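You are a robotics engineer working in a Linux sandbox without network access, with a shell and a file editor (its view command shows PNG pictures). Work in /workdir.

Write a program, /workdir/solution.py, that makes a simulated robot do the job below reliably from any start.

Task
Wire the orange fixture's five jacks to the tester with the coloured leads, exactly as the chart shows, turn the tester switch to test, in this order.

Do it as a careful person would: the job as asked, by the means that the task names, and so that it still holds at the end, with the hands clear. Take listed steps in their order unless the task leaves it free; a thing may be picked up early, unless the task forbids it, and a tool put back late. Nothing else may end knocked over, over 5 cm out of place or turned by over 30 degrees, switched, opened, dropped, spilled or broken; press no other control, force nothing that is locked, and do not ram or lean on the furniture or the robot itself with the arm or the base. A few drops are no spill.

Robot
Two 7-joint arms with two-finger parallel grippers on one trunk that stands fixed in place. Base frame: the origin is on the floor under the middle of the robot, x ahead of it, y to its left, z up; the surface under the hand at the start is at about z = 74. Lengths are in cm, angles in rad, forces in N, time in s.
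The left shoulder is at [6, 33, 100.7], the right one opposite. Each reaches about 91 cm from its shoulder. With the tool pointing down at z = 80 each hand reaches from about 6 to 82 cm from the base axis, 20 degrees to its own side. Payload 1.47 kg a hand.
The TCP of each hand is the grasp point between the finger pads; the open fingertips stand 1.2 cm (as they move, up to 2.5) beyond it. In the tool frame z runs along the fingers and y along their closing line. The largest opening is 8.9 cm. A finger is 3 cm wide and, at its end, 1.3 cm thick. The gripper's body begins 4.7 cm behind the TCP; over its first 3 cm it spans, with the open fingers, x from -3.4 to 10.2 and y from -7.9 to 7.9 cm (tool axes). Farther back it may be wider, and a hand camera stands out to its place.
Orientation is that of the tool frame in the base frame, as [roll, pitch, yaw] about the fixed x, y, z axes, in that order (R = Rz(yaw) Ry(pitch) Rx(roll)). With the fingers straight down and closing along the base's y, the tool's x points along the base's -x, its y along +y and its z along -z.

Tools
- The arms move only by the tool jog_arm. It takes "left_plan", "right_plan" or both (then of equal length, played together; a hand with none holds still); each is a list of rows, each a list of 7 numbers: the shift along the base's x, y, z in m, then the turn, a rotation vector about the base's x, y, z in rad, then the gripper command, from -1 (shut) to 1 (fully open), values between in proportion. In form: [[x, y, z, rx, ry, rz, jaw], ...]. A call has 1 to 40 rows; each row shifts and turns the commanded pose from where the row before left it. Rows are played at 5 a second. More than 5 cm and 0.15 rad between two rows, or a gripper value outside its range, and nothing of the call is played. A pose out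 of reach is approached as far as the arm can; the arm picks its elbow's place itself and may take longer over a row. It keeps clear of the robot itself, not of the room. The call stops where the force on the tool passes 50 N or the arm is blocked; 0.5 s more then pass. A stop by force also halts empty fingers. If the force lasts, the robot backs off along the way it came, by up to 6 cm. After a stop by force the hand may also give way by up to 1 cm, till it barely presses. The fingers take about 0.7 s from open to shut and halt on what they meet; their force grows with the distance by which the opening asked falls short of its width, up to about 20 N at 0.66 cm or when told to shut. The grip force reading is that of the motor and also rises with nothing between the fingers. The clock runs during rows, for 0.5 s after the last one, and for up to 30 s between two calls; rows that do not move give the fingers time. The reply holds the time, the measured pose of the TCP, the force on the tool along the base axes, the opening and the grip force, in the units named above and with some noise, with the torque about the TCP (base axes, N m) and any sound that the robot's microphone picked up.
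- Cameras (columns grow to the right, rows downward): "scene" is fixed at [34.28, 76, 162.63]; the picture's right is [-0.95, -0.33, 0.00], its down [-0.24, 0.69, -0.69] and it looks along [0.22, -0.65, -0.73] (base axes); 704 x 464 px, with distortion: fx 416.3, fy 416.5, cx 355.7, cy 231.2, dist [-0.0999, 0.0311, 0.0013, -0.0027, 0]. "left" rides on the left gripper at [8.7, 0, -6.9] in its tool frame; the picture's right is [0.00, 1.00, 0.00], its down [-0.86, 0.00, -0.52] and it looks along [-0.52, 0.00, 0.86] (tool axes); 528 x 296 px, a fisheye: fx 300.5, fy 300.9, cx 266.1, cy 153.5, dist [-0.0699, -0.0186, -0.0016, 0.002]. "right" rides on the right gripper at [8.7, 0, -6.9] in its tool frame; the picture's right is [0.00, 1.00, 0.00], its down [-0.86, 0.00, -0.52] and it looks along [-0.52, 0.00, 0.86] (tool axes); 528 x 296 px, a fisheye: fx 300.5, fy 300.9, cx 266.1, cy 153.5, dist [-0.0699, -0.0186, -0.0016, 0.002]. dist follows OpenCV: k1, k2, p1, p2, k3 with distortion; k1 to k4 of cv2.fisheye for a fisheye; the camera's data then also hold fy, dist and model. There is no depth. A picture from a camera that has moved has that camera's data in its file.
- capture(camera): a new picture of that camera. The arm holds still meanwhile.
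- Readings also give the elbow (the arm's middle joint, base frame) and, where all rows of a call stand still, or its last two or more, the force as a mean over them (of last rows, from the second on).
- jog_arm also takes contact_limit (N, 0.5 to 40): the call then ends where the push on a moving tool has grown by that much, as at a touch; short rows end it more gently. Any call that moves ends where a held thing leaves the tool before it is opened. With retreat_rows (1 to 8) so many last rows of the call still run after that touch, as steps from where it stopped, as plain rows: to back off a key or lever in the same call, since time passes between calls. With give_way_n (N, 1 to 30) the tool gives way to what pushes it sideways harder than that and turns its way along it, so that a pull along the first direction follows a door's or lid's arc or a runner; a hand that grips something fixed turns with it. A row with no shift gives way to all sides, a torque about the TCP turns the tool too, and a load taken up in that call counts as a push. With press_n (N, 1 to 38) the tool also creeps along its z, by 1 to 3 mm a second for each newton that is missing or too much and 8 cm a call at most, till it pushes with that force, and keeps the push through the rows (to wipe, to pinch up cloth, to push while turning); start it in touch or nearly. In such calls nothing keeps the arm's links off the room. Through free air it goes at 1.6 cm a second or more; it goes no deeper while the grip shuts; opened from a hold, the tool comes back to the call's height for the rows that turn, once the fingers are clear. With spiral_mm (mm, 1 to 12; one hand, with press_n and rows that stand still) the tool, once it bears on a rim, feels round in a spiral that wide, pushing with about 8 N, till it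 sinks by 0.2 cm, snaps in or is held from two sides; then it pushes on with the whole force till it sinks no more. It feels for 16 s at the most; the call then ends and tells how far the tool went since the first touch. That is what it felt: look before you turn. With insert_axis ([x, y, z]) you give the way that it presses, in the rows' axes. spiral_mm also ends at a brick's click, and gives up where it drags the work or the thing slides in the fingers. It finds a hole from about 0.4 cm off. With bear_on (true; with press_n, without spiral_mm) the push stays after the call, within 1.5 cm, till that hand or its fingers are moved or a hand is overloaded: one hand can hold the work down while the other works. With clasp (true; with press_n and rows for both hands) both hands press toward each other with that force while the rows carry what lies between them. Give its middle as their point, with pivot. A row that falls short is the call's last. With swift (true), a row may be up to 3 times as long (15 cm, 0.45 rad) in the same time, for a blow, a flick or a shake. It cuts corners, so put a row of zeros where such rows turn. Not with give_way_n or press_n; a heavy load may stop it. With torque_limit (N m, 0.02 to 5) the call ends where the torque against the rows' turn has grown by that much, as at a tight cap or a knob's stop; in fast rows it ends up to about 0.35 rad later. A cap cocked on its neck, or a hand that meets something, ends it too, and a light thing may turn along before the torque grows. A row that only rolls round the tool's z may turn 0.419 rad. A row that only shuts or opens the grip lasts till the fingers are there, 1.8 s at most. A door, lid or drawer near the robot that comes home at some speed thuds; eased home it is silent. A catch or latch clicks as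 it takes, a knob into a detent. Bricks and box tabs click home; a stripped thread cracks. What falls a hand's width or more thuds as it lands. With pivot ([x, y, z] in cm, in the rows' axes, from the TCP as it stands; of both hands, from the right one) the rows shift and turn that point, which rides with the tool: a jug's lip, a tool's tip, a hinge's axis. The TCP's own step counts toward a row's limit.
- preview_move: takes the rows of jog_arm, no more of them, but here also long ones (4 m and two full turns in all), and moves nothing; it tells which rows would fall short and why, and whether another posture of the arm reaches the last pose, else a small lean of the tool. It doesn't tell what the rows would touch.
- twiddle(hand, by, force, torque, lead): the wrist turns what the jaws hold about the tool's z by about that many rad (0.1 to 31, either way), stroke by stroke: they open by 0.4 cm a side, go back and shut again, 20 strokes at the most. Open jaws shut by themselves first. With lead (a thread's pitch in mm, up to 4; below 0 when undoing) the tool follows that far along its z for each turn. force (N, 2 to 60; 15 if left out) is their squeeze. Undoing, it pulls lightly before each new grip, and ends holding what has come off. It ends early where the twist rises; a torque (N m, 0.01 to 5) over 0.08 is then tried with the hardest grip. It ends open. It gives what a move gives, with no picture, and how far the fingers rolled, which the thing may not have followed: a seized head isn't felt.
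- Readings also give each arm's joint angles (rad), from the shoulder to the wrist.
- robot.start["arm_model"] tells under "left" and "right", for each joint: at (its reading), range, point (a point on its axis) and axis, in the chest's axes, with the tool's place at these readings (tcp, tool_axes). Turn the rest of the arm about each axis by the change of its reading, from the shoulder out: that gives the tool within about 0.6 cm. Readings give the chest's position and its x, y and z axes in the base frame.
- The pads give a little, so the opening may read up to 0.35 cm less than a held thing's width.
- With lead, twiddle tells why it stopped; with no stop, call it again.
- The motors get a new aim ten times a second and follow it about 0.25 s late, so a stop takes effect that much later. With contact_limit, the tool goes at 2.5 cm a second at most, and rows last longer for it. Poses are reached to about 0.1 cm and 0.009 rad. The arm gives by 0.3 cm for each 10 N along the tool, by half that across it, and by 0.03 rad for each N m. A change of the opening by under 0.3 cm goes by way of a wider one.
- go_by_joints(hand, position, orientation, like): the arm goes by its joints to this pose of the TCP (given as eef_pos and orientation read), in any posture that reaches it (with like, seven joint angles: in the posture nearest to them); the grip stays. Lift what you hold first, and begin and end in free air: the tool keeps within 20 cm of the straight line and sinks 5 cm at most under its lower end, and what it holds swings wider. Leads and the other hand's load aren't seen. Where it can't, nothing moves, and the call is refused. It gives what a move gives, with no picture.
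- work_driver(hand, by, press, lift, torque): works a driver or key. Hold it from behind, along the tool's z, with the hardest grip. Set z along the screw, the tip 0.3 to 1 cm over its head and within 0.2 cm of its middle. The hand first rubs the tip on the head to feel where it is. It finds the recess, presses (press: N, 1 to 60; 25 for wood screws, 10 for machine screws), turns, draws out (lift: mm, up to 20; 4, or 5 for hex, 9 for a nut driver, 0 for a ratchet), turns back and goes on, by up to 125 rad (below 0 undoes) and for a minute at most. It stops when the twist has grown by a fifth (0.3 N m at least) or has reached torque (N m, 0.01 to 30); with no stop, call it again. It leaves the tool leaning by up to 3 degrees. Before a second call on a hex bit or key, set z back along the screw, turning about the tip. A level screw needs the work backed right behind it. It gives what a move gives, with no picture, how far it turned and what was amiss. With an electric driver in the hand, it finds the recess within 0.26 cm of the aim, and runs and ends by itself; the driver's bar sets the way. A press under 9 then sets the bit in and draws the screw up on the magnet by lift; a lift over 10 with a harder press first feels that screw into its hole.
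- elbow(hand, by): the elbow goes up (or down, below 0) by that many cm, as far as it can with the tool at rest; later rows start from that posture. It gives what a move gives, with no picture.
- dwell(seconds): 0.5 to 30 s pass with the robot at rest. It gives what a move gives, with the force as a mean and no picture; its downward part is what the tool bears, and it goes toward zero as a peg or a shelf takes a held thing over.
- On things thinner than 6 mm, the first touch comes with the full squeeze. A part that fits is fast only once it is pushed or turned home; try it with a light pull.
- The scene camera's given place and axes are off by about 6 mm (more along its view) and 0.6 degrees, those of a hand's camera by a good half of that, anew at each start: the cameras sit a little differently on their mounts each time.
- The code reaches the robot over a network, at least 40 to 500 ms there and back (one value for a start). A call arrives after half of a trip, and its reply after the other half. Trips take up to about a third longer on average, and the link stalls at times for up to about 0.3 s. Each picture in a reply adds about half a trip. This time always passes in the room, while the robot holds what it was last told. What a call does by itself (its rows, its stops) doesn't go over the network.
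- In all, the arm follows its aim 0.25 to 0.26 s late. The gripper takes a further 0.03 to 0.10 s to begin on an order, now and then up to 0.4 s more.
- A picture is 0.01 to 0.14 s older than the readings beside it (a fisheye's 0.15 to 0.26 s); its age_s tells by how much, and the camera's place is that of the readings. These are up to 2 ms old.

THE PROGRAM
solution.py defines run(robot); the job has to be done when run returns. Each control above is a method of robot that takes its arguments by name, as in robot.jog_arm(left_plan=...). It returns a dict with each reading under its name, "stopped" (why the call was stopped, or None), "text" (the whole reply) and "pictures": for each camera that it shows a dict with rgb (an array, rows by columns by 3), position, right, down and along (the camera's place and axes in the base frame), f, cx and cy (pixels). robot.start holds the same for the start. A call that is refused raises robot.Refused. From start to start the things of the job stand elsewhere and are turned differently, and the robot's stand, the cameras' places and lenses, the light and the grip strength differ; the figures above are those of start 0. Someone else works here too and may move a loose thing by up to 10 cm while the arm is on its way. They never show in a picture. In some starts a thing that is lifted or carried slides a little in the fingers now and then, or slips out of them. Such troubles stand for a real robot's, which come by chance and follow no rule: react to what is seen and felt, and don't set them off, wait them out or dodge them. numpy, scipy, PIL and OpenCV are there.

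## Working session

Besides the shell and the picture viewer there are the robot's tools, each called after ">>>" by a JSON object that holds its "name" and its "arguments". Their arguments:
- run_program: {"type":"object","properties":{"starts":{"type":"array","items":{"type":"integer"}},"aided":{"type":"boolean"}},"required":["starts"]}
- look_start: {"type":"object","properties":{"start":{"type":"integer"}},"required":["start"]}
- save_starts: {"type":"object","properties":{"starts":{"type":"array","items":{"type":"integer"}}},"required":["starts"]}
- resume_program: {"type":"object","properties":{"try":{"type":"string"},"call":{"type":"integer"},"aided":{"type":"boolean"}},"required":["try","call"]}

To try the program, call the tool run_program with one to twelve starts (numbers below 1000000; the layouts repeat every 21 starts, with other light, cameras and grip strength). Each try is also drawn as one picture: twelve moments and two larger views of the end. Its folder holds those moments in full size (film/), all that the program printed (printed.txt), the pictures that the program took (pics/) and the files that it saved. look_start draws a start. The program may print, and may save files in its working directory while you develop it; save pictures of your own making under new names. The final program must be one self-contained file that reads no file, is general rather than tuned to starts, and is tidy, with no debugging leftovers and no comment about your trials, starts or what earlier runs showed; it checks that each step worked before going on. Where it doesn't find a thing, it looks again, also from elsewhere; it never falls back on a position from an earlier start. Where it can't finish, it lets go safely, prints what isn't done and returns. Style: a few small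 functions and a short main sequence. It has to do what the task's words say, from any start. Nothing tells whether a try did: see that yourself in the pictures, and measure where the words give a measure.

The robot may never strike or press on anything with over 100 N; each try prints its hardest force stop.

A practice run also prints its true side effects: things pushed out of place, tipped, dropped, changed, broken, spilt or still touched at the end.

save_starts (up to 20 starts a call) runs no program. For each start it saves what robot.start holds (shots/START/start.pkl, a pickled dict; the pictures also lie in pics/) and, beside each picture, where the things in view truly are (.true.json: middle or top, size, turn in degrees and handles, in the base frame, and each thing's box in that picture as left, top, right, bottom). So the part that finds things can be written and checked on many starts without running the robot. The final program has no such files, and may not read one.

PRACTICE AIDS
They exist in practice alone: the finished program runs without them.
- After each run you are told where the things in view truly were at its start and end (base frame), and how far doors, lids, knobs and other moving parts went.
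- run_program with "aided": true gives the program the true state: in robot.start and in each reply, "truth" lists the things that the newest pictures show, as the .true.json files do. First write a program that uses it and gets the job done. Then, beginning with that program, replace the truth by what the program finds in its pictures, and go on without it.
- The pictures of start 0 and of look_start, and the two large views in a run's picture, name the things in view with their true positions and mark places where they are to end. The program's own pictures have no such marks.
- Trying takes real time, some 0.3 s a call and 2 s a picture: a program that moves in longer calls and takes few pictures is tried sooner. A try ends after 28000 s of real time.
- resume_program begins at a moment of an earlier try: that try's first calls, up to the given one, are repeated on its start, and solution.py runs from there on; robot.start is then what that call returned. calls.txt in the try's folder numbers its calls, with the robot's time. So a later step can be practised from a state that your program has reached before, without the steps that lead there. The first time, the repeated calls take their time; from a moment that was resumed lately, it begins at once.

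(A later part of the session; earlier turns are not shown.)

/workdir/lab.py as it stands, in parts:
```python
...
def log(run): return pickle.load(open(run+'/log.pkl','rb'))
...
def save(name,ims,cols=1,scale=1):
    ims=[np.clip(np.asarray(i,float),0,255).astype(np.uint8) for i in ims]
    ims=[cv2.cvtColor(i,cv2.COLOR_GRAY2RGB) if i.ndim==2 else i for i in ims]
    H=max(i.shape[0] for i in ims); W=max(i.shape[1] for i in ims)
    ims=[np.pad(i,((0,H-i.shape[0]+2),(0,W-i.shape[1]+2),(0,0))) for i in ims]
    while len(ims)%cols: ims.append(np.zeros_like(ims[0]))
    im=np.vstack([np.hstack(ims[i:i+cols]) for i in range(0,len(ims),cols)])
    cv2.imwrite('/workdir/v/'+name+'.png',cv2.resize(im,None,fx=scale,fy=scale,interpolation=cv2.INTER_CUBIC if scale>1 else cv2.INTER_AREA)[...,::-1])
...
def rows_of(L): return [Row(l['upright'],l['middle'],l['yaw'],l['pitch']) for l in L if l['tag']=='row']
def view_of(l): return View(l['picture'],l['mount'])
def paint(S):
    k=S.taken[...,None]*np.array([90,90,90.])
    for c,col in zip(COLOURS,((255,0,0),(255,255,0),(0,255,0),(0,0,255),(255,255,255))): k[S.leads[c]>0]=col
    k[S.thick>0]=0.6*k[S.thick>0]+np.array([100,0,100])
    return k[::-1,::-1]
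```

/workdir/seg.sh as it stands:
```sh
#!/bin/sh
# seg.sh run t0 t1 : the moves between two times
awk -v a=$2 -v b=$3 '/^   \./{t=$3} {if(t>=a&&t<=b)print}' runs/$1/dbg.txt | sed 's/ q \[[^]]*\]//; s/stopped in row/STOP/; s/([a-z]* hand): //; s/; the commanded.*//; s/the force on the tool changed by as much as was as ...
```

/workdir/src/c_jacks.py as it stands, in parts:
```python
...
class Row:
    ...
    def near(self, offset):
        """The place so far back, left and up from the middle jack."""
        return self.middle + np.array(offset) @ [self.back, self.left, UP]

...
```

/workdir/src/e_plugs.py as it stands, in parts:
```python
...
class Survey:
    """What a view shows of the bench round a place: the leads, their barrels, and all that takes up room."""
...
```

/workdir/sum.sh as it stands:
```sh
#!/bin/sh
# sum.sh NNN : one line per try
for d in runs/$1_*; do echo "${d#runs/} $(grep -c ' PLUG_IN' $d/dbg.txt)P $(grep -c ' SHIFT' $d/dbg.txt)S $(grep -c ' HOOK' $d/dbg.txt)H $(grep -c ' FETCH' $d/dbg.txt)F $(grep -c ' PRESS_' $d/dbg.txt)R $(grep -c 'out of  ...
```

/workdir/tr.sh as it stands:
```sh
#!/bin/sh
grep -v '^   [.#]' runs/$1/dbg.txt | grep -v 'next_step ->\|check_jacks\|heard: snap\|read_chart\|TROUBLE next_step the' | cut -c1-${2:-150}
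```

```bash
cd /workdir && ./sum.sh 026; ./tr.sh 026_start94; ls runs/026_start94; cat lab.py | head -60; cat cs.py
```

```text
026_start100 10P 3S 5H 0F 0R 0reach 
026_start102 10P 2S 9H 0F 0R 0reach 
026_start103 10P 5S 15H 0F 0R 0reach 
026_start104 10P 2S 2H 0F 0R 3reach 
026_start86 10P 4S 1H 0F 0R 0reach 
026_start89 10P 3S 2H 0F 0R 0reach 
026_start92 10P 2S 2H 0F 0R 0reach 
026_start94 10P 6S 15H 0F 0R 0reach 
026_start95 10P 2S 4H 0F 0R 0reach 
026_start96 10P 11S 10H 0F 0R 0reach 
026_start98 0P 0S 0H 0F 0R 0reach 
026_start99 10P 2S 1H 0F 0R 0reach 
15.7 measure_row -> row [67.15 20.94 78.35] 0.16
49.0 measure_row -> row [67.45 -7.03 77.85] 0.07
82.6 find_plugs -> green@[60.5, -15.1],-88 red@[52.5, -20.0],-88 white@[55.5, -19.8],-90 yellow@[45.8, -10.0],-89 blue@[48.7, -21.3],-92
92.5 PLUG_IN tester green@[60.4, -15.0],-88 crowd 0.00
129.4 find_plugs -> red@[52.5, -20.1],-89 white@[55.5, -19.8],-89 yellow@[45.8, -10.1],-90 blue@[48.7, -21.3],-90
139.2 SHIFT tester red@[52.5, -20.0],-90 crowd 0.40
139.2 free_place -> [ 59.46 -19.55  74.6 ]
144.8 pinch red at 1.6
173.4 find_plugs -> red@[59.4, -19.7],-90 white@[55.5, -19.8],-89 yellow@[45.8, -10.0],-89 blue@[48.6, -21.3],-88
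183.5 PLUG_IN tester red@[59.4, -19.6],-91 crowd 0.00
220.0 find_plugs -> white@[55.5, -19.8],-90 yellow@[45.8, -10.0],-89 blue@[48.7, -21.3],-90
230.0 PLUG_IN tester white@[55.5, -19.7],-90 crowd 0.00
267.5 find_plugs -> yellow@[45.8, -10.0],-89 blue@[48.6, -21.3],-88
277.4 SHIFT tester yellow@[45.8, -10.0],-90 crowd 0.60
277.4 free_place -> [ 51.96 -11.05  74.6 ]
282.9 pinch yellow at 0.0
310.6 find_plugs -> yellow@[51.9, -11.2],-90 blue@[48.7, -21.3],-90
320.5 PLUG_IN tester yellow@[51.9, -11.1],-90 crowd 0.00
355.4 find_plugs -> blue@[48.7, -21.3],-91
365.3 PLUG_IN tester blue@[48.6, -21.1],-90 crowd 0.00
409.0 find_plugs -> white@[55.9, 31.5],90 blue@[49.2, 28.9],89 green@[57.4, 36.3],84 yellow@[45.7, 31.8],100 red@[54.2, 30.7],77
418.2 SHIFT fixture white@[55.9, 31.5],90 crowd 5.45
418.2 free_place -> [50.64 35.4  74.6 ]
423.9 pinch red at -4.5
450.1 find_plugs -> white@[55.8, 31.6],90 blue@[49.1, 28.9],91 green@[57.8, 36.5],76 yellow@[45.7, 31.9],100 red@[50.3, 35.5],94
459.4 SHIFT fixture white@[55.8, 31.6],90 crowd 0.87
459.4 free_place -> [59.64 26.4  74.6 ]
464.9 pinch white at -1.6
491.7 find_plugs -> white@[59.8, 27.8],113 blue@[49.1, 28.9],91 green@[57.8, 36.6],71 yellow@[45.7, 31.8],99 red@[50.3, 35.5],98
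496.7 HOOK fixture white@[59.8, 27.8],113 crowd 0.00
525.7 find_plugs -> white@[59.9, 27.7],114 blue@[49.1, 28.9],91 green@[57.9, 36.6],70 yellow@[45.7, 31.8],100 red@[50.3, 35.4],98
534.3 HOOK fixture white@[59.9, 27.7],114 crowd 0.00
562.1 find_plugs -> white@[59.9, 27.7],114 blue@[49.1, 28.9],91 green@[57.8, 36.6],70 yellow@[45.7, 31.9],101 red@[50.3, 35.5],97
570.6 HOOK fixture white@[59.9, 27.7],114 crowd 0.00
607.3 find_plugs -> white@[59.9, 27.7],114 blue@[49.1, 28.9],91 green@[57.9, 36.6],70 yellow@[45.7, 31.8],100 red@[50.3, 35.5],99
615.5 HOOK fixture white@[59.9, 27.7],114 crowd 0.00
651.1 find_plugs -> white@[59.8, 27.7],113 blue@[49.1, 28.9],91 green@[57.8, 36.6],71 yellow@[45.7, 31.8],100 red@[50.3, 35.5],98
659.3 HOOK fixture white@[59.8, 27.7],113 crowd 0.00
694.7 find_plugs -> white@[59.8, 27.7],113 blue@[49.1, 28.9],91 green@[57.8, 36.6],71 yellow@[45.7, 31.8],99 red@[50.3, 35.5],98
702.9 HOOK fixture white@[59.8, 27.7],113 crowd 0.00
733.8 find_plugs -> white@[59.8, 27.8],113 blue@[49.1, 28.9],90 green@[57.8, 36.6],71 yellow@[45.7, 31.8],100 red@[50.3, 35.5],98
742.2 HOOK fixture white@[59.8, 27.8],113 crowd 0.00
779.2 find_plugs -> white@[59.8, 27.7],112 blue@[49.1, 28.9],90 green@[57.8, 36.6],70 yellow@[45.7, 31.9],101 red@[50.3, 35.5],97
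787.4 HOOK fixture white@[59.8, 27.7],112 crowd 0.00
823.7 find_plugs -> white@[59.8, 27.7],113 blue@[49.1, 28.9],91 green@[57.8, 36.6],71 yellow@[45.7, 31.8],100 red@[50.3, 35.4],96
832.0 HOOK fixture white@[59.8, 27.7],113 crowd 0.00
867.6 find_plugs -> white@[59.8, 27.7],114 blue@[49.1, 28.9],91 green@[57.8, 36.6],71 yellow@[45.7, 31.8],100 red@[50.3, 35.4],98
876.0 HOOK fixture white@[59.8, 27.7],114 crowd 0.00
911.8 find_plugs -> white@[59.8, 27.7],113 blue@[49.1, 28.9],91 green@[57.8, 36.6],70 yellow@[45.7, 31.8],100 red@[50.3, 35.5],98
920.0 HOOK fixture white@[59.8, 27.7],113 crowd 0.00
948.7 find_plugs -> white@[59.9, 27.7],113 blue@[49.1, 28.8],90 green@[58.0, 36.5],70 yellow@[45.7, 31.8],100 red@[50.1, 35.6],94
957.0 HOOK fixture white@[59.9, 27.7],113 crowd 0.00
986.0 find_plugs -> white@[60.2, 28.9],92 blue@[49.0, 28.9],92 green@[57.9, 36.6],70 yellow@[45.7, 31.9],101 red@[49.8, 35.7],94
994.6 HOOK fixture white@[60.2, 28.9],92 crowd 0.04
1026.0 find_plugs -> white@[59.9, 29.6],54 blue@[49.1, 28.7],91 green@[57.7, 36.8],69 yellow@[45.7, 31.8],102 red@[49.9, 35.6],95
1038.1 PLUG_IN fixture white@[59.8, 29.5],55 crowd 0.00
1074.0 find_plugs -> blue@[49.1, 28.7],91
1083.5 SHIFT fixture blue@[49.1, 28.7],90 crowd 1.47
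1083.5 free_place -> [58.64 26.9  74.6 ]
1089.0 pinch yellow at 0.0
1119.3 find_plugs -> blue@[49.1, 28.5],92
1129.6 SHIFT fixture blue@[49.1, 28.6],90 crowd 1.09
1129.6 free_place -> [45.64 28.4  74.6 ]
1135.4 pinch blue at -1.6
1161.1 find_plugs -> blue@[45.6, 28.1],99
1170.7 PLUG_IN fixture blue@[45.6, 28.1],99 crowd 0.00
1206.5 find_plugs -> green@[57.6, 36.8],67
1216.0 PLUG_IN fixture green@[57.6, 36.7],67 crowd 0.00
1256.6 find_plugs -> yellow@[59.9, 28.3],97
1261.6 HOOK fixture yellow@[59.9, 28.3],97 crowd 0.00
1292.6 find_plugs -> yellow@[59.9, 28.3],97
1297.5 HOOK fixture yellow@[59.9, 28.3],97 crowd 0.00
1330.7 find_plugs -> yellow@[59.0, 27.1],58
1340.1 PLUG_IN fixture yellow@[59.0, 27.1],58 crowd 0.00
1387.7 find_plugs -> red@[49.8, 35.5],93
1396.0 PLUG_IN fixture red@[49.8, 35.5],94 crowd 0.00
1451.7 TURN_SWITCH right row [67.45 -7.03 77.85] 0.07 
1456.5 find_pointer -> (array([72.65, -7.08, 83.65]), np.float64(43.0))
   ! heard: click
1476.5 find_pointer -> (array([72.65, -7.08, 83.65]), np.float64(-45.0))
calls.txt
dbg.txt
film
film.png
log.pkl
pics
printed.txt
solution.py
import glob,pickle,numpy as np,cv2
np.set_printoptions(precision=2,suppress=True,linewidth=170)
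for f in sorted(glob.glob('/workdir/src/*.py')): exec(open(f).read())
RUNS=['runs/011_start4']+['runs/012_start%d'%i for i in (6,7,9,12,14,16,17,18)]
def log(run): return pickle.load(open(run+'/log.pkl','rb'))
def views(run,tag,hand=None,mount=np.zeros(6)): return [View(l['picture'],mount) for l in log(run) if l['tag']==tag and (hand is None or l['hand']==hand)]
def save(name,ims,cols=1,scale=1):
    ims=[np.clip(np.asarray(i,float),0,255).astype(np.uint8) for i in ims]
    ims=[cv2.cvtColor(i,cv2.COLOR_GRAY2RGB) if i.ndim==2 else i for i in ims]
    H=max(i.shape[0] for i in ims); W=max(i.shape[1] for i in ims)
    ims=[np.pad(i,((0,H-i.shape[0]+2),(0,W-i.shape[1]+2),(0,0))) for i in ims]
    while len(ims)%cols: ims.append(np.zeros_like(ims[0]))
    im=np.vstack([np.hstack(ims[i:i+cols]) for i in range(0,len(ims),cols)])
    cv2.imwrite('/workdir/v/'+name+'.png',cv2.resize(im,None,fx=scale,fy=scale,interpolation=cv2.INTER_CUBIC if scale>1 else cv2.INTER_AREA)[...,::-1])
X,Y=np.eye(3)[:2]
def rows_of(L): return [Row(l['upright'],l['middle'],l['yaw'],l['pitch']) for l in L if l['tag']=='row']
def view_of(l): return View(l['picture'],l['mount'])
def paint(S):
    k=S.taken[...,None]*np.array([90,90,90.])
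    for c,col in zip(COLOURS,((255,0,0),(255,255,0),(0,255,0),(0,0,255),(255,255,255))): k[S.leads[c]>0]=col
    k[S.thick>0]=0.6*k[S.thick>0]+np.array([100,0,100])
    return k[::-1,::-1]
"""cs.py run t [t...] : close surveys just before these times"""
from lab import *
def close(run,t):
    L=log('runs/'+run); rows=rows_of(L)
    l=[l for l in L if l['tag']=='next_step' and l['time']<=t+0.01][-1]
    v=view_of(l); return Survey(v,rows,v.position,10,12),rows
if __name__=='__main__':
    import sys
    ims=[]
    for a in sys.argv[1:]:
        run,t=a.split('@'); S,_=close(run,float(t))
        ims+=[np.vstack([S.rgb[::-1,::-1],paint(S)])]
    save('a',ims,len(ims),1.3)
```

```bash
cd /workdir && ./seg.sh 026_start94 496 570 260; ./tr.sh 026_start103 | grep -A1 'HOOK\|SHIFT' | cut -c1-170 | head -70
```

```text
   . l 496.7 [ 53.17  30.05 101.98] y90 t31 F [-0.1  0.4 -0.2] w 8.87 
   # 57 find_plugs
491.7 find_plugs -> white@[59.8, 27.8],113 blue@[49.1, 28.9],91 green@[57.8, 36.6],71 yellow@[45.7, 31.8],99 red@[50.3, 35.5],98
496.7 HOOK fixture white@[59.8, 27.8],113 crowd 0.00
   . l 501.2 [50.21 20.91 95.93] y0 t31 F [ 0.3 -0.5 -0.5] w 8.87 
   . l 502.6 [50.19 20.95 95.96] y1 t31 F [ 0.8 -0.2 -0.3] w 8.87 
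   # 59 hook
   . l 506.7 [66.03 46.3  88.13] y-0 t30 F [ 0.1  0.  -0.2] w 0.01 
   . l 511.4 [68.9  46.47 78.9 ] y0 t30 F [1.2 0.1 0.5] w 0.01 
   . l 513.1 [68.91 46.44 78.25] y0 t30 F [ 1.1 -0.4 -0.4] w 0.01 STOP 4 contact
   . l 514.7 [68.33 46.37 78.26] y0 t30 F [-1.4 -0.1  1.6] w 0.01 STOP 4 contact
   . l 516.3 [68.9  46.45 80.25] y0 t30 F [-0.8 -0.5  0.1] w 0.01 
   . l 517.9 [69.09 46.39 89.06] y0 t30 F [ 0.7 -0.2  0.5] w 0.01 
   . l 522.8 [59.04 25.06 94.14] y131 t-5 F [ 0.  -0.4 -0.6] w 8.87 
   . l 524.4 [58.45 25.09 95.02] y150 t-10 F [-0.3  0.   0.6] w 8.87 
   . l 525.7 [58.46 25.08 95.03] y150 t-10 F [-0.3 -0.6  0.1] w 8.87 
   # 60 check_jacks
516.3 check_jacks fixture white:None blue:None green:None yellow:None red:None
   . l 529.3 [ 52.99  30.29 101.94] y90 t31 F [ 0.  -0.1  0.5] w 8.87 
   . l 530.7 [ 52.99  30.24 101.93] y90 t31 F [-0.2  0.4  0.7] w 8.87 
   # 61 find_plugs
   . l 534.3 [ 52.96  30.24 101.89] y90 t31 F [-0.9  1.  -0.9] w 8.87 
525.7 find_plugs -> white@[59.9, 27.7],114 blue@[49.1, 28.9],91 green@[57.9, 36.6],70 yellow@[45.7, 31.8],100 red@[50.3, 35.4],98
534.3 HOOK fixture white@[59.9, 27.7],114 crowd 0.00
   . l 537.7 [50.15 21.03 95.86] y-0 t31 F [0.2 0.5 0.1] w 8.87 
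   . l 539.1 [50.16 21.04 95.85] y-0 t31 F [ 0.5  0.  -0.8] w 8.87 
   # 63 hook
   . l 543.3 [65.74 46.38 88.04] y0 t30 F [-0.1 -0.8 -0.5] w 0.0 
   . l 547.9 [68.74 46.41 79.11] y0 t30 F [-1.  -0.3 -0.8] w 0.0 
   . l 549.6 [68.62 46.38 78.26] y0 t30 F [-0.2  0.1  0.5] w 0.0 STOP 4 contact
   . l 551.1 [68.03 46.41 78.24] y0 t30 F [-0.1 -0.6 -0.1] w 0.0 STOP 4 contact
   . l 552.8 [68.6  46.35 80.21] y0 t30 F [-0.2 -0.2  0.2] w 0.0 
   . l 554.2 [68.6  46.25 89.1 ] y0 t30 F [-0.3 -0.1 -0.2] w 0.0 
   . l 559.2 [59.02 25.18 94.05] y131 t-5 F [0.3 0.8 0. ] w 8.88 
   . l 560.8 [58.53 25.15 94.99] y150 t-10 F [-0.8 -0.1 -0.7] w 8.88 
   . l 562.1 [58.54 25.17 94.99] y150 t-10 F [ 0.5  0.2 -0.6] w 8.88 
   # 64 check_jacks
552.8 check_jacks fixture white:None blue:None green:None yellow:None red:None
   . l 565.8 [ 53.02  30.14 101.83] y90 t31 F [-0.2  0.9  0.1] w 8.88 
   . l 567.1 [ 52.99  30.11 101.84] y90 t31 F [-0.3 -1.1 -1. ] w 8.88 
   # 65 find_plugs
74.4 HOOK tester red@[65.1, -9.9],-79 crowd 0.00
96.2 find_plugs -> green@[60.3, -18.5],-90 red@[63.8, -9.9],-80 white@[64.3, -22.7],-78 yellow@[42.4, -20.0],-90 blue@[49.8, -17.3],-88
100.7 HOOK tester red@[63.8, -9.9],-80 crowd 1.05
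123.6 find_plugs -> green@[60.3, -18.6],-90 red@[63.3, -10.1],-90 white@[64.4, -22.8],-78 yellow@[42.4, -20.0],-90 blue@[49.8, -17.3],-88
128.2 HOOK tester red@[63.3, -10.1],-90 crowd 1.17
150.0 find_plugs -> green@[60.3, -18.6],-87 red@[63.1, -10.0],-90 white@[64.4, -22.8],-78 yellow@[42.4, -20.0],-90 blue@[49.8, -17.3],-88
154.6 HOOK tester red@[63.1, -10.0],-90 crowd 1.12
176.6 find_plugs -> green@[60.2, -18.6],-86 red@[61.8, -10.1],-92 white@[64.3, -22.8],-73 yellow@[42.4, -20.0],-90 blue@[49.8, -17.3],-88
180.9 HOOK tester white@[64.3, -22.8],-73 crowd 0.00
204.4 find_plugs -> green@[60.2, -18.6],-87 red@[63.0, -10.1],-88 white@[62.1, -23.2],-79 yellow@[42.4, -20.0],-90 blue@[49.8, -17.3],-88
208.9 HOOK tester red@[63.0, -10.1],-88 crowd 0.19
231.1 find_plugs -> green@[60.2, -18.6],-85 red@[61.2, -10.1],-96 white@[62.1, -23.2],-78 yellow@[42.4, -20.0],-90 blue@[49.8, -17.3],-89
239.1 SHIFT tester green@[60.2, -18.6],-85 crowd 1.35
239.1 free_place -> [ 56.64 -23.06  74.6 ]
--
276.7 SHIFT tester green@[60.2, -18.5],-88 crowd 1.19
276.7 free_place -> [ 54.14 -17.56  74.6 ]
--
349.8 HOOK tester red@[62.7, -10.1],-90 crowd 0.00
370.4 find_plugs -> red@[62.4, -10.2],-90 white@[56.7, -23.6],-105 yellow@[42.4, -20.0],-90 blue@[49.8, -17.3],-88
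375.0 HOOK tester red@[62.4, -10.2],-90 crowd 0.00
396.0 find_plugs -> red@[62.1, -10.1],-92 white@[56.7, -23.5],-106 yellow@[42.4, -20.1],-90 blue@[49.8, -17.3],-89
400.6 HOOK tester red@[62.1, -10.1],-92 crowd 0.00
421.3 find_plugs -> red@[61.9, -10.2],-90 white@[56.7, -23.5],-104 yellow@[42.4, -20.0],-90 blue@[49.8, -17.3],-88
--
511.8 SHIFT tester yellow@[42.4, -19.9],-91 crowd 1.64
511.8 free_place -> [ 46.14 -19.56  74.6 ]
--
630.6 HOOK fixture green@[60.2, 33.3],104 crowd 0.00
656.9 find_plugs -> white@[53.8, 27.5],99 blue@[48.8, 28.6],89 green@[60.2, 33.3],106 yellow@[42.7, 30.3],98 red@[56.2, 39.7],98
660.9 HOOK fixture green@[60.2, 33.3],106 crowd 0.00
690.7 find_plugs -> white@[54.0, 27.6],86 blue@[48.9, 28.7],89 green@[60.4, 33.4],106 yellow@[42.7, 30.3],96 red@[56.2, 39.8],97
694.6 HOOK fixture green@[60.4, 33.4],106 crowd 0.00
720.0 find_plugs -> white@[53.9, 27.3],82 blue@[48.8, 28.7],90 green@[60.5, 33.5],105 yellow@[42.7, 30.3],96 red@[56.2, 39.8],98
723.9 HOOK fixture green@[60.5, 33.5],105 crowd 0.00
748.8 find_plugs -> white@[53.9, 27.3],81 blue@[48.8, 28.7],91 green@[60.4, 33.5],103 yellow@[42.7, 30.4],98 red@[56.3, 39.8],96
755.6 HOOK fixture green@[60.4, 33.5],103 crowd 0.00
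779.8 find_plugs -> white@[53.9, 27.3],81 blue@[48.8, 28.7],91 green@[60.2, 33.5],96 yellow@[42.7, 30.3],96 red@[56.2, 39.8],98
786.5 HOOK fixture green@[60.2, 33.5],96 crowd 0.00
811.1 find_plugs -> white@[53.9, 27.3],81 blue@[48.8, 28.7],88 green@[59.9, 33.6],87 yellow@[42.7, 30.3],97 red@[56.2, 39.8],98
--
906.1 SHIFT fixture green@[59.3, 33.7],94 crowd 0.30
906.1 free_place -> [53.19 33.62 74.6 ]
--
979.2 SHIFT fixture yellow@[42.8, 30.3],97 crowd 0.51
979.2 free_place -> [46.69 30.12 74.6 ]
```

```bash
cd /workdir && cat > hk.py <<'EOF'
"""hk.py run@t ... : the hook's surveys"""
from lab import *
import sys
ims=[]
for a in sys.argv[1:]:
    run,t=a.split('@'); L=log('runs/'+run); rows=rows_of(L)
    l=[l for l in L if l['tag']=='hook' and l['time']>=float(t)][0]
    v=view_of(l); row=[r for r in rows if r.upright==(l['hand']=='left')][0]
    S=Survey(v,rows,row.near((-13,0,28)),16,26)
    ims+=[S.rgb[::-1,::-1],paint(S)]
save('a',ims,2,1.3)
EOF
timeout 100 python3 hk.py 026_start94@496 026_start103@630 026_start103@349
```

```text
(no output)
```

View /workdir/v/a.png

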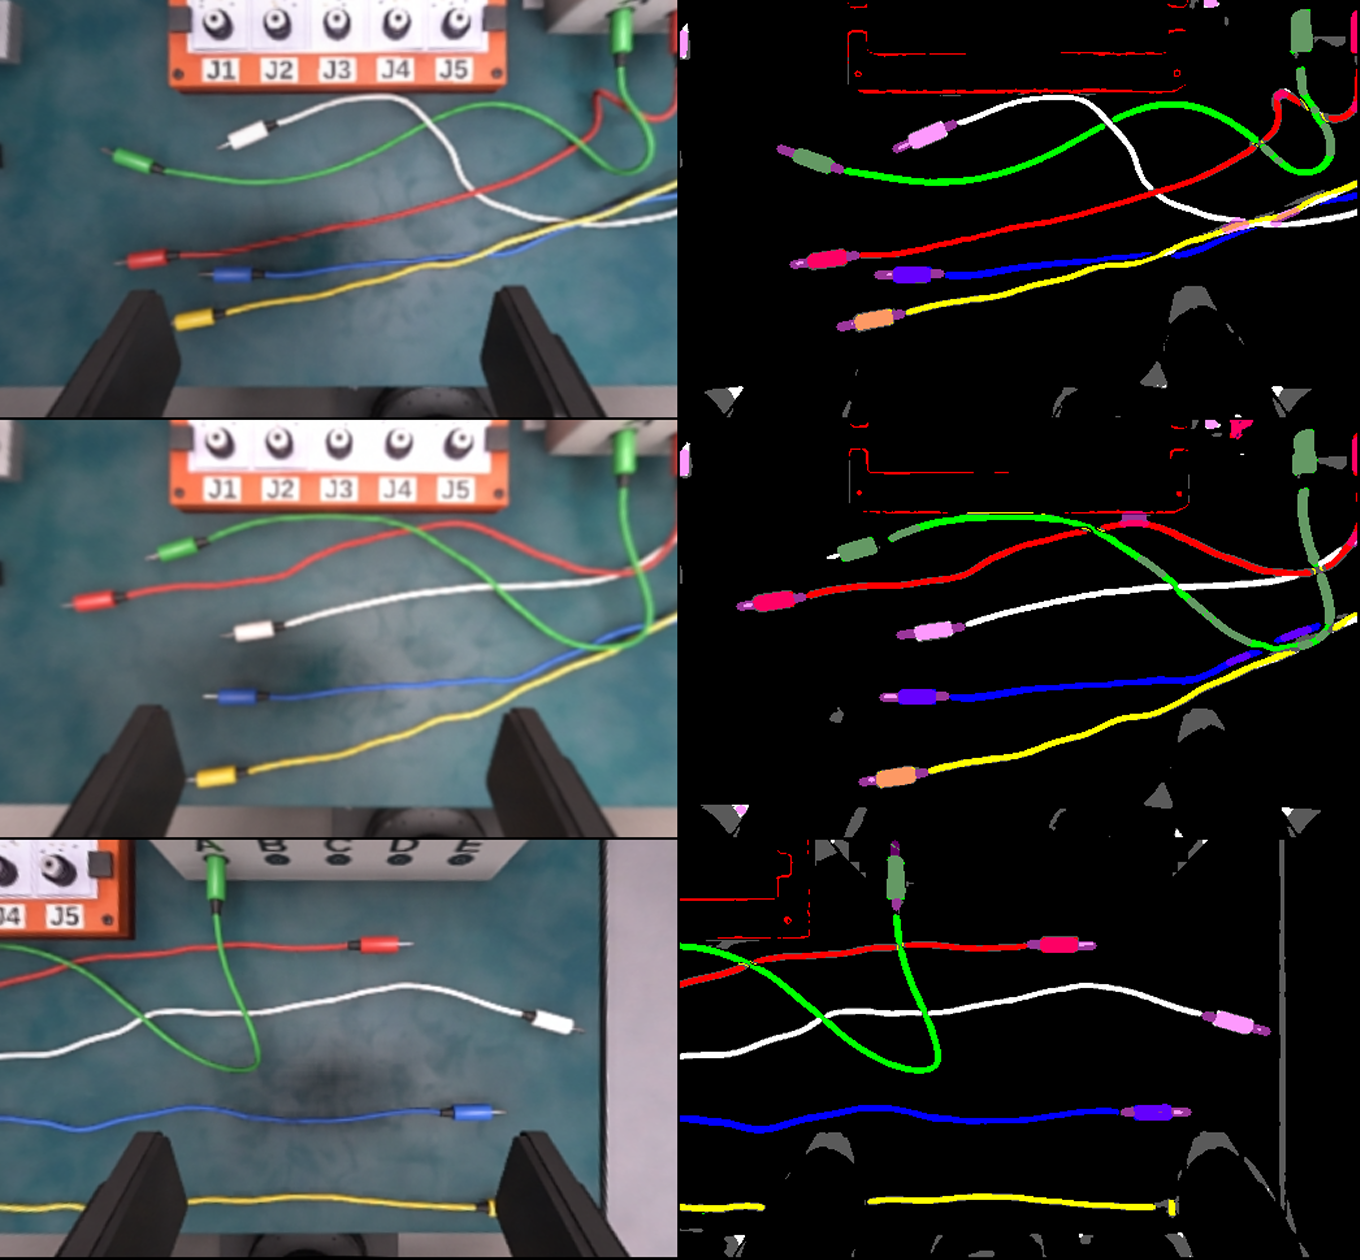

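```bash
cd /workdir && ./seg.sh 026_start103 349 420 200 | grep -v '#' | grep -B1 -A8 HOOK; ./seg.sh 026_start103 630 750 200 | grep -v '#' | grep -A8 HOOK
```

```text
345.1 find_plugs -> red@[62.7, -10.1],-90 white@[56.7, -23.6],-105 yellow@[42.4, -20.0],-90 blue@[49.8, -17.3],-88
349.8 HOOK tester red@[62.7, -10.1],-90 crowd 0.00
   . r 353.6 [50.81 -6.91 95.35] y0 t31 F [ 0.   0.2 -0.1] w 8.87 
   . r 354.6 [50.83 -6.91 95.39] y0 t31 F [ 0.   0.8 -0.2] w 8.87 
   . r 357.2 [60.33 -9.84 87.68] y-0 t30 F [-0.7  0.2  0. ] w 0.0 
   . r 361.5 [63.69 -9.85 78.84] y-0 t30 F [-0.5 -0.1  0.7] w 0.0 
   . r 363.6 [63.37 -9.88 77.22] y0 t30 F [-0.1  0.2 -0.2] w 0.0 STOP 8 contact
   . r 365.2 [61.98 -9.81 77.43] y0 t31 F [2.9 1.3 4.3] w 0.0 
   . r 366.8 [62.26 -9.91 79.31] y-0 t30 F [-0.5 -0.2  0.5] w 0.0 
   . r 367.9 [ 62.26 -10.03  89.16] y-0 t30 F [0.2 0.4 0.7] w 0.0 
--
370.4 find_plugs -> red@[62.4, -10.2],-90 white@[56.7, -23.6],-105 yellow@[42.4, -20.0],-90 blue@[49.8, -17.3],-88
375.0 HOOK tester red@[62.4, -10.2],-90 crowd 0.00
   . r 378.9 [50.75 -6.86 95.27] y-0 t31 F [-0.2  0.2  0.3] w 8.89 
   . r 380.0 [50.76 -6.83 95.32] y-0 t31 F [-1.   0.7  0.4] w 8.89 
   . r 382.3 [ 60.71 -10.35  87.96] y0 t30 F [ 0.8 -1.1  0.5] w 0.01 
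   . r 386.7 [ 63.55 -10.15  78.95] y0 t30 F [ 0.1 -0.7 -0.4] w 0.01 
   . r 389.1 [63.35 -9.98 76.9 ] y0 t30 F [ 0.1 -0.1  0. ] w 0.01 STOP 8 contact
   . r 390.4 [ 62.06 -10.03  76.88] y-0 t30 F [2.3 0.  2.9] w 0.01 
   . r 391.9 [62.41 -9.92 78.86] y-0 t30 F [0.3 0.2 0.2] w 0.01 
   . r 393.3 [62.22 -9.99 89.22] y-0 t30 F [-0.2  1.7 -0.2] w 0.01 
--
396.0 find_plugs -> red@[62.1, -10.1],-92 white@[56.7, -23.5],-106 yellow@[42.4, -20.1],-90 blue@[49.8, -17.3],-89
400.6 HOOK tester red@[62.1, -10.1],-92 crowd 0.00
   . r 404.6 [50.76 -6.83 95.24] y-0 t31 F [-0.9  0.3 -0.2] w 8.85 
   . r 405.6 [50.77 -6.81 95.26] y-0 t31 F [-0.5 -0.6 -0.3] w 8.85 
   . r 408.0 [59.95 -9.8  87.76] y0 t30 F [0.1 0.9 0.2] w 0.0 
   . r 412.3 [ 62.77 -10.02  79.03] y-0 t30 F [ 0.4 -0.3 -0.1] w 0.0 
   . r 414.8 [63.16 -9.78 76.86] y0 t30 F [-0.5  0.   0.4] w 0.0 STOP 8 contact
   . r 416.1 [61.92 -9.73 77.1 ] y-0 t31 F [ 3.4 -0.1  4.9] w 0.0 
   . r 417.6 [62.22 -9.68 78.91] y0 t30 F [-0.3  0.1  0.1] w 0.0 
   . r 418.7 [62.22 -9.6  88.98] y0 t30 F [-0.2  0.7  0.5] w 0.0 
630.6 HOOK fixture green@[60.2, 33.3],104 crowd 0.00
   . l 634.4 [50.21 21.11 95.68] y-0 t31 F [0.7 0.1 0.7] w 8.87 
   . l 635.4 [50.22 21.08 95.72] y-0 t31 F [ 0.9  0.  -0.2] w 8.87 
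   . l 638.2 [52.18  4.04 87.92] y0 t30 F [-0.1 -0.7  0. ] w 0.0 
   . l 642.5 [54.84  4.03 78.9 ] y-0 t30 F [0.  0.6 0.2] w 0.0 
   . l 645.0 [55.    3.94 76.86] y-0 t30 F [-0.1 -0.2  0.2] w 0.0 STOP 8 contact
   . l 646.4 [53.92  3.89 76.86] y-0 t30 F [-1.7  0.4  2. ] w 0.0 STOP 5 contact
   . l 647.9 [54.99  3.89 78.88] y-0 t30 F [ 0.1 -0.1  0.1] w 0.0 
   . l 649.8 [55.09  3.82 89.23] y-0 t30 F [-1.1  0.5  0.1] w 0.0 
--
660.9 HOOK fixture green@[60.2, 33.3],106 crowd 0.00
   . l 665.5 [50.09 21.33 95.97] y0 t31 F [-0.4  0.3  0.2] w 8.88 
   . l 666.5 [50.09 21.33 95.96] y0 t31 F [ 0.3 -0.5  0.5] w 8.88 
   . l 669.9 [57.17 11.2  87.92] y-0 t30 F [0.1 0.2 0.5] w 0.0 
   . l 675.0 [60.1  11.14 78.91] y0 t30 F [-0.1  0.7 -0.1] w 0.0 
   . l 677.4 [59.85 10.95 76.87] y-0 t30 F [0.2 0.3 0. ] w 0.0 STOP 8 contact
   . l 680.4 [55.69 10.9  76.86] y-0 t30 F [-2.3  0.6  2.1] w 0.0 STOP 13 contact
   . l 682.8 [60.01 11.04 78.84] y-0 t30 F [-0.2 -0.5  0.6] w 0.0 
   . l 683.9 [59.84 11.15 88.95] y-0 t30 F [0.1 1.5 0.9] w 0.0 
--
694.6 HOOK fixture green@[60.4, 33.4],106 crowd 0.00
   . l 698.4 [50.3  21.05 95.9 ] y-0 t31 F [ 0.  -0.9 -0.5] w 8.88 
   . l 699.5 [50.32 21.09 95.9 ] y-1 t31 F [ 0.  -0.6  0.2] w 8.88 
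   . l 702.0 [53.89 11.67 88.09] y0 t30 F [ 0.6  1.2 -0.2] w 0.0 
   . l 706.3 [56.44 11.75 78.89] y-1 t30 F [-0.1 -0.1 -0.3] w 0.0 
   . l 708.6 [56.59 12.11 76.85] y-0 t30 F [ 0.1  0.7 -0.1] w 0.0 STOP 8 contact
   . l 710.4 [54.66 12.02 76.86] y-0 t30 F [-0.4 -0.9 -1.3] w 0.0 STOP 7 contact
   . l 712.1 [56.89 11.92 78.9 ] y-0 t30 F [0.1 0.6 0.1] w 0.0 
   . l 713.2 [57.04 11.94 89.04] y-0 t30 F [ 0.9 -1.1 -0.3] w 0.0 
--
723.9 HOOK fixture green@[60.5, 33.5],105 crowd 0.00
   . l 727.8 [50.28 21.15 95.93] y-1 t31 F [ 0.3  0.9 -0.3] w 8.88 
   . l 728.9 [50.28 21.13 95.92] y-0 t31 F [-0.1  0.2  0.9] w 8.88 
   . l 731.6 [56.58 17.98 87.9 ] y-0 t30 F [-0.2 -1.3  1.2] w 0.01 
   . l 736.0 [59.31 17.75 79.08] y-0 t30 F [ 0.  -0.3 -0.5] w 0.01 
   . l 738.3 [59.38 17.62 76.86] y-0 t30 F [ 0.1 -0.1  1.4] w 0.01 STOP 8 contact
   . l 739.4 [58.76 17.65 76.85] y-0 t30 F [-2.1  0.3  3.2] w 0.01 STOP 4 contact
   . l 740.8 [59.42 17.67 78.83] y-0 t30 F [-0.1 -0.3  0.5] w 0.01 
   . l 742.0 [59.45 17.62 89.23] y-0 t30 F [ 0.4 -0.5 -0.3] w 0.01 
```

```bash
cd /workdir && ./tr.sh 026_start96 170 | sed -n '3,200p' | grep -v 'find_pointer\|heard' | sed 's/find_plugs -> //; s/\[//g; s/\]//g; s/, /,/g'; ./tr.sh 026_start102 | grep 'HOOK\|SHIFT\|TROUB'; grep 'out of reach' runs/026_start104/dbg.txt | cut -c1-330
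```

```text
88.9 green@60.9,-13.5,-93 red@52.7,-15.6,-90 white@66.7,-11.5,-79 yellow@44.6,-14.3,-87 blue@49.7,-14.9,-87
94.8 HOOK tester white@66.7,-11.5,-79 crowd 0.13
121.6 green@60.9,-13.5,-94 red@52.7,-15.7,-90 white@66.6,-11.3,-74 yellow@44.5,-14.3,-87 blue@49.7,-14.9,-86
128.4 HOOK tester white@66.6,-11.3,-74 crowd 0.32
154.8 green@60.9,-13.5,-94 red@52.7,-15.7,-88 white@66.2,-11.1,-64 yellow@44.6,-14.3,-88 blue@49.7,-14.9,-87
160.6 HOOK tester white@66.2,-11.1,-64 crowd 0.07
188.2 green@60.8,-13.6,-87 red@52.7,-15.7,-90 white@62.1,-11.6,-86 yellow@44.5,-14.4,-88 blue@49.7,-14.9,-86
198.9 SHIFT tester green@60.7,-13.5,-90 crowd 4.72
198.9 free_place ->  57.21 -13.14  74.6 
205.1 pinch green at 3.2
233.8 green@57.2,-13.2,-88 red@52.8,-15.7,-90 white@62.1,-11.6,-87 yellow@44.6,-14.4,-90 blue@49.7,-14.9,-84
244.3 PLUG_IN tester green@57.2,-13.3,-87 crowd 0.00
280.3 red@52.7,-15.7,-90 white@62.1,-11.6,-86 yellow@44.5,-14.4,-88 blue@49.7,-14.9,-85
290.8 PLUG_IN tester red@52.7,-15.6,-90 crowd 0.00
327.6 white@62.1,-11.6,-87 yellow@44.6,-14.4,-87 blue@49.7,-14.9,-86
338.6 PLUG_IN tester white@62.0,-11.6,-87 crowd 0.00
376.0 yellow@44.6,-14.4,-88 blue@49.7,-14.9,-85
387.1 PLUG_IN tester yellow@44.6,-14.4,-88 crowd 0.00
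431.0 blue@49.7,-15.0,-85
442.4 PLUG_IN tester blue@49.7,-14.9,-85 crowd 0.00
488.0 white@57.3,37.9,97 blue@46.8,28.6,94 green@62.2,37.8,91 yellow@44.0,30.6,100 red@52.9,36.0,90
493.2 HOOK fixture green@62.2,37.8,91 crowd 0.00
524.1 white@57.3,37.9,98 blue@46.8,28.6,94 green@61.5,37.8,95 yellow@43.9,30.6,101 red@52.9,36.0,90
533.5 HOOK fixture green@61.5,37.8,95 crowd 0.00
562.8 white@57.2,37.9,97 blue@46.8,28.6,94 green@60.9,37.8,97 yellow@43.9,30.6,101 red@52.9,36.0,90
571.7 HOOK fixture green@60.9,37.8,97 crowd 0.00
602.0 white@57.3,37.9,99 blue@46.8,28.6,93 green@59.3,37.6,104 yellow@43.9,30.6,101 red@52.9,36.0,90
610.9 HOOK fixture green@59.3,37.6,104 crowd 2.81
640.3 white@56.9,37.7,103 blue@46.7,28.6,94 green@58.4,37.5,103 yellow@43.9,30.6,100 red@52.8,36.0,90
652.9 SHIFT fixture white@56.9,37.6,104 crowd 3.89
652.9 free_place -> 49.21 35.53 74.6 
659.2 pinch red at 0.0
686.8 white@56.9,37.7,104 blue@46.7,28.5,95 green@58.4,37.5,103 yellow@43.9,30.6,101 red@49.2,35.6,89
699.0 SHIFT fixture white@56.9,37.7,105 crowd 3.83
699.0 HOOK fixture white@56.9,37.7,105 crowd 3.83
729.5 white@55.7,37.4,110 blue@46.7,28.6,91 green@57.2,37.1,110 yellow@44.0,30.6,101 red@49.3,35.7,89
741.8 SHIFT fixture white@55.6,37.3,111 crowd 3.91
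741.8 HOOK fixture white@55.6,37.3,111 crowd 3.91
772.2 white@55.2,37.2,111 blue@46.7,28.6,94 green@57.0,37.1,111 yellow@43.9,30.6,100 red@49.3,35.6,90
784.5 SHIFT fixture white@55.2,37.1,111 crowd 4.54
784.5 HOOK fixture white@55.2,37.1,111 crowd 4.54
815.0 white@54.2,36.8,118 blue@46.8,28.6,94 green@55.8,36.6,116 yellow@44.0,30.6,100 red@49.3,35.6,90
827.9 SHIFT fixture white@54.1,36.7,118 crowd 3.86
827.9 free_place -> 52.71 30.53 74.6 
834.8 pinch white at -7.6
847.5 TROUBLE shift the white plug did not come between the fingers
857.4 white@54.0,37.1,119 blue@46.7,28.6,93 green@55.8,36.6,117 yellow@43.9,30.6,101 red@49.2,35.6,89
870.0 SHIFT fixture white@54.0,37.0,119 crowd 3.77
870.0 free_place -> 45.71 37.03 74.6 
877.0 pinch red at -1.6
904.5 white@54.0,37.1,119 blue@46.8,28.5,92 green@55.8,36.6,116 yellow@44.0,30.6,100 red@45.6,37.1,92
916.8 SHIFT fixture white@54.0,37.0,119 crowd 3.85
916.8 free_place -> 50.71 33.03 74.6 
923.9 pinch green at -3.1
954.2 white@54.1,37.1,121 blue@46.8,28.5,91 green@48.6,33.1,144 yellow@44.0,30.6,101 red@45.6,37.1,92
966.5 PLUG_IN fixture white@54.1,37.0,122 crowd 0.00
1006.7 blue@46.8,28.5,90
1016.6 SHIFT fixture blue@46.8,28.6,92 crowd 1.99
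1016.6 free_place -> 50.71 26.03 74.6 
1022.6 pinch yellow at 3.1
1052.5 blue@46.8,28.5,92
1062.8 SHIFT fixture blue@46.8,28.5,93 crowd 1.56
1062.8 free_place -> 53.21 23.03 74.6 
1068.9 pinch yellow at 1.6
1095.5 blue@46.8,28.3,92
1107.7 SHIFT fixture blue@46.8,28.3,93 crowd 1.14
1107.7 free_place -> 50.21 27.03 74.6 
1113.7 pinch blue at 1.6
1141.1 blue@50.2,27.0,90
1153.2 PLUG_IN fixture blue@50.2,27.1,90 crowd 0.00
1194.1 green@48.6,33.2,146
1204.6 PLUG_IN fixture green@48.6,33.2,145 crowd 0.00
1241.7 yellow@54.4,23.2,118
1252.2 PLUG_IN fixture yellow@54.4,23.3,118 crowd 0.00
1290.4 red@45.7,37.2,93
1301.1 PLUG_IN fixture red@45.8,37.1,93 crowd 0.00
1354.7 TURN_SWITCH right row 67.7  -7.12 77.81 0.08 
80.1 SHIFT tester green@[59.4, -18.7],-88 crowd 0.83
351.1 HOOK fixture green@[60.8, 32.6],85 crowd 1.09
382.4 HOOK fixture green@[60.9, 32.5],87 crowd 0.93
413.6 HOOK fixture green@[60.8, 32.6],85 crowd 1.14
445.1 HOOK fixture green@[61.0, 32.6],91 crowd 0.93
477.8 HOOK fixture green@[61.2, 33.0],66 crowd 0.75
510.0 HOOK fixture green@[61.2, 33.0],60 crowd 0.78
540.9 HOOK fixture green@[61.1, 33.0],55 crowd 0.82
571.9 HOOK fixture green@[60.9, 33.0],53 crowd 0.84
682.5 HOOK fixture green@[60.4, 33.2],60 crowd 0.82
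715.6 SHIFT fixture green@[59.0, 33.6],64 crowd 1.06
   ! right hand out of reach, approached as far as the arm can: row 13 (row 13: joint 1 at its end (1 is at the shoulder); short by 0.1 cm and 0.087 rad)
   ! right hand out of reach, approached as far as the arm can: row 1 (row 1: joint 1 at its end (1 is at the shoulder); short by 2.9 cm and 0.0 rad)
   ! right hand out of reach, approached as far as the arm can: row 1 (row 1: joint 1 at its end (1 is at the shoulder); short by 1.7 cm and 0.0 rad)
```

```bash
cd /workdir && n=$(grep -n 'out of reach' runs/026_start104/dbg.txt | head -1 | cut -d: -f1); sed -n "$((n-16)),$((n+22))p" runs/026_start104/dbg.txt | cut -c1-190; cat qq.py; timeout 100 python3 qq.py 026
```

```text
   . r 654.1 [54.4  -6.99 88.73] y-0 t45 F [-0.2 -0.9 -0.4] w 8.87 q [ 1.69  0.41 -1.26  2.32 -1.15  0.02  1.74] 
   . r 655.3 [54.41 -7.01 88.85] y-0 t45 F [ 0.2 -0.2  0. ] w 8.87 q [ 1.7   0.41 -1.27  2.32 -1.15  0.02  1.74] 
   # 80 check_jacks
650.9 check_jacks tester green:0.00 red:0.00 white:0.05 yellow:0.00 blue:0.00
   . r 656.4 [54.44 -7.08 89.7 ] y-0 t45 F [-0.3  0.9  0.7] w 8.87 q [ 1.71  0.36 -1.27  2.32 -1.14  0.08  1.71] 
   . r 659.0 [ 40.16 -35.95 102.97] y-1 t10 F [-0.1 -0.2 -0.1] w 8.87 q [ 1.16 -1.08 -0.81  2.39 -0.8   1.5   0.65] 
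659.0 TURN_SWITCH right row [67.53 -7.09 77.86] -0.08 
   . r 662.2 [68.78 -6.87 91.49] y0 t30 F [-0.3  1.1  0.3] w 8.87 q [ 2.77 -0.79 -2.06  1.66 -1.28  0.89  1.18] 
   . r 663.4 [68.77 -6.89 91.47] y0 t31 F [-0.1  0.3  0.1] w 8.87 q [ 2.77 -0.79 -2.06  1.66 -1.29  0.89  1.19] 
   # 82 look_at_switch
663.4 find_pointer -> (array([72.68, -7.05, 83.66]), np.float64(43.0))
   . r 666.1 [72.14 -7.53 93.04] y43 t20 F [-0.1 -0.3 -0.1] w 2.99 q [ 2.74 -1.07 -1.86  1.31 -1.02  1.1   0.05] 
   . r 668.5 [72.06 -7.43 88.6 ] y43 t20 F [-0.5 -0.2  0. ] w 2.99 q [ 2.74 -1.11 -1.91  1.36 -1.08  1.03  0.09] 
   . r 670.2 [72.22 -7.59 86.71] y43 t20 F [-0.5 -0.2  0.5] w 2.99 q [ 2.74 -1.14 -1.92  1.36 -1.09  1.    0.08] 
   . r 671.4 [72.21 -7.54 86.7 ] y43 t20 F [-0.5  0.3 -0.2] w 1.01 q [ 2.74 -1.14 -1.92  1.36 -1.09  1.    0.08] 
   . r 674.6 [72.19 -6.43 86.73] y-42 t21 F [1.5 4.5 0.1] w 1.01 q [ 3.06 -1.41 -1.55  1.03 -1.8   1.71  1.66] 
   ! right hand out of reach, approached as far as the arm can: row 13 (row 13: joint 1 at its end (1 is at the shoulder); short by 0.1 cm and 0.087 rad)
   . r 676.3 [72.19 -6.43 86.72] y-42 t21 F [ 0.1 -0.1 -0.1] w 3.02 q [ 3.06 -1.41 -1.55  1.03 -1.8   1.71  1.65] 
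   ! heard: click
   . r 677.1 [72.09 -6.47 87.12] y-42 t21 F [-0.5  0.9 -0.3] w 3.02 q [ 3.06 -1.4  -1.54  1.03 -1.8   1.71  1.65] 
   ! right hand out of reach, approached as far as the arm can: row 1 (row 1: joint 1 at its end (1 is at the shoulder); short by 2.9 cm and 0.0 rad)
   . r 678.0 [72.14 -6.62 87.67] y-42 t20 F [ 0.2 -0.2 -0.7] w 3.02 q [ 3.05 -1.37 -1.58  1.03 -1.75  1.69  1.65] 
   ! right hand out of reach, approached as far as the arm can: row 1 (row 1: joint 1 at its end (1 is at the shoulder); short by 1.7 cm and 0.0 rad)
   . r 680.1 [68.92 -6.97 91.46] y-0 t31 F [-0.4  0.9  0.1] w 8.87 q [ 2.63 -1.32 -1.52  1.66 -1.82  1.39  1.2 ] 
   . r 681.3 [68.91 -6.97 91.41] y-0 t31 F [ 0.   0.5 -0.2] w 8.87 q [ 2.63 -1.32 -1.52  1.66 -1.82  1.39  1.2 ] 
   # 83 look_at_switch
681.3 find_pointer -> (array([72.68, -7.05, 83.66]), np.float64(-44.0))
   . r 685.0 [ 39.99 -35.76 102.91] y0 t10 F [ 0.1 -0.1 -1. ] w 8.87 q [ 1.59 -1.5  -0.79  2.34 -1.07  1.94  0.92] 
   . l 685.9 [ 40.    35.94 102.99] y120 t10 F [ 0.1 -0.2 -0.4] w 8.87 q [-0.47 -0.44  0.41  2.24  0.01  1.38  1.99] 
import re,sys,glob,numpy as np,pickle
np.set_printoptions(precision=2,suppress=True,linewidth=170)
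st=pickle.load(open(sorted(glob.glob('shots/*/start.pkl'))[0],'rb'))
R={h[0]:np.array(st['arm_model'][h]['range']) for h in('left','right')}
if len(sys.argv)<2: print(R); sys.exit()
for d in sorted(glob.glob('runs/'+sys.argv[1]+'*')):
    Q={'l':[],'r':[]}; sv={'l':[],'r':[]}
    for l in open(d+'/dbg.txt'):
        m=re.match(r'   \. (\w) ([\d.]+) .* q \[([^\]]*)\]',l)
        if m: h=m[1]; q=np.array(m[3].split(),float); Q[h].append(q)
        if re.match(r'   # \d+ find_plugs',l): sv[h].append(q)
    for h in 'lr':
        q=np.array(Q[h]); print(d[5:],h,'lo',q.min(0)-R[h][:,0],'hi',R[h][:,1]-q.max(0))
    if len(sys.argv)>2:
        for q in sv[sys.argv[2]]: print('     ',q)
026_start100 l lo [2.74 1.31 0.34 1.34 2.01 2.07 0.  ] hi [0.19 0.92 2.83 0.44 0.89 1.39 0.34]
026_start100 r lo [3.59 1.11 0.36 0.9  1.37 1.54 0.07] hi [-0.01  0.86  3.33  0.71  2.24  1.02  0.46]
026_start102 l lo [2.64 1.06 0.53 1.31 1.21 1.4  0.05] hi [0.22 1.03 2.73 0.52 0.98 1.4  0.05]
026_start102 r lo [3.69 1.08 0.37 0.97 1.6  1.57 0.2 ] hi [0.43 0.95 3.46 0.68 2.1  1.39 0.88]
026_start103 l lo [ 2.59  1.26  0.55  1.3   1.27  1.53 -0.02] hi [0.23 0.92 2.69 0.47 1.01 1.43 0.05]
026_start103 r lo [3.54 1.08 0.37 0.96 1.6  1.56 0.17] hi [0.19 0.9  3.28 0.6  2.14 1.34 0.92]
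026_start104 l lo [2.33 0.99 0.31 1.33 1.95 1.46 0.01] hi [0.15 0.92 2.38 0.44 0.97 1.43 0.  ]
026_start104 r lo [3.53 0.52 0.99 1.08 1.23 1.66 0.13] hi [-0.01  1.29  3.03  0.72  2.2   1.17  0.77]
026_start86 l lo [ 3.01  1.33  0.31  1.27  1.34  2.07 -0.01] hi [ 0.16  0.79  3.13  0.44  0.9   1.29 -0.01]
026_start86 r lo [3.65 1.06 0.37 0.96 1.56 1.56 0.1 ] hi [0.06 0.96 3.15 0.59 2.2  1.43 0.87]
026_start89 l lo [ 2.37  1.09 -0.03  1.33  1.14  1.57  0.01] hi [0.19 0.91 2.45 0.47 0.96 1.42 0.02]
026_start89 r lo [3.66 1.08 0.37 0.92 1.59 1.56 0.17] hi [0.05 0.96 3.44 0.6  2.17 1.35 0.86]
026_start92 l lo [ 1.65  1.54 -0.03  1.34  1.94  1.42  0.05] hi [ 0.07  1.05  1.73  0.44  0.98  1.52 -0.01]
026_start92 r lo [3.7  1.14 0.38 0.93 1.36 1.56 0.15] hi [-0.01  0.94  3.28  0.69  2.1   1.    0.45]
026_start94 l lo [3.24 0.97 0.21 1.3  1.23 1.47 0.01] hi [0.23 0.92 3.28 0.45 0.96 1.37 0.08]
026_start94 r lo [3.61 1.49 0.38 0.94 1.55 1.56 0.17] hi [0.09 0.93 3.04 0.6  2.13 1.35 0.81]
026_start95 l lo [3.26 1.51 0.4  1.27 1.97 1.48 0.03] hi [0.24 0.81 3.25 0.44 0.96 1.43 0.12]
026_start95 r lo [3.61 1.07 0.38 0.94 1.57 1.54 0.15] hi [0.22 0.88 3.36 0.61 2.16 1.4  0.86]
026_start96 l lo [ 2.52  0.81  0.16  1.25  1.18  1.64 -0.01] hi [0.38 0.9  2.59 0.51 1.   1.36 0.02]
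026_start96 r lo [3.71 1.58 0.38 0.97 1.54 1.56 0.08] hi [0.23 0.91 3.33 0.6  2.16 1.39 0.82]
026_start98 l lo [4.25 1.19 2.02 1.9  2.47 2.86 0.27] hi [1.55 2.16 3.59 0.86 3.23 1.45 5.38]
026_start98 r lo [3.94 1.53 2.26 2.01 2.75 2.87 0.14] hi [1.97 2.35 3.45 1.02 3.22 1.5  5.48]
026_start99 l lo [ 2.71  1.51  0.29  1.36  2.01  2.05 -0.01] hi [0.14 0.88 2.81 0.44 0.89 1.41 0.05]
026_start99 r lo [3.64 1.08 0.37 0.93 1.51 1.57 0.1 ] hi [0.62 0.96 3.24 0.71 2.22 1.4  0.76]
```

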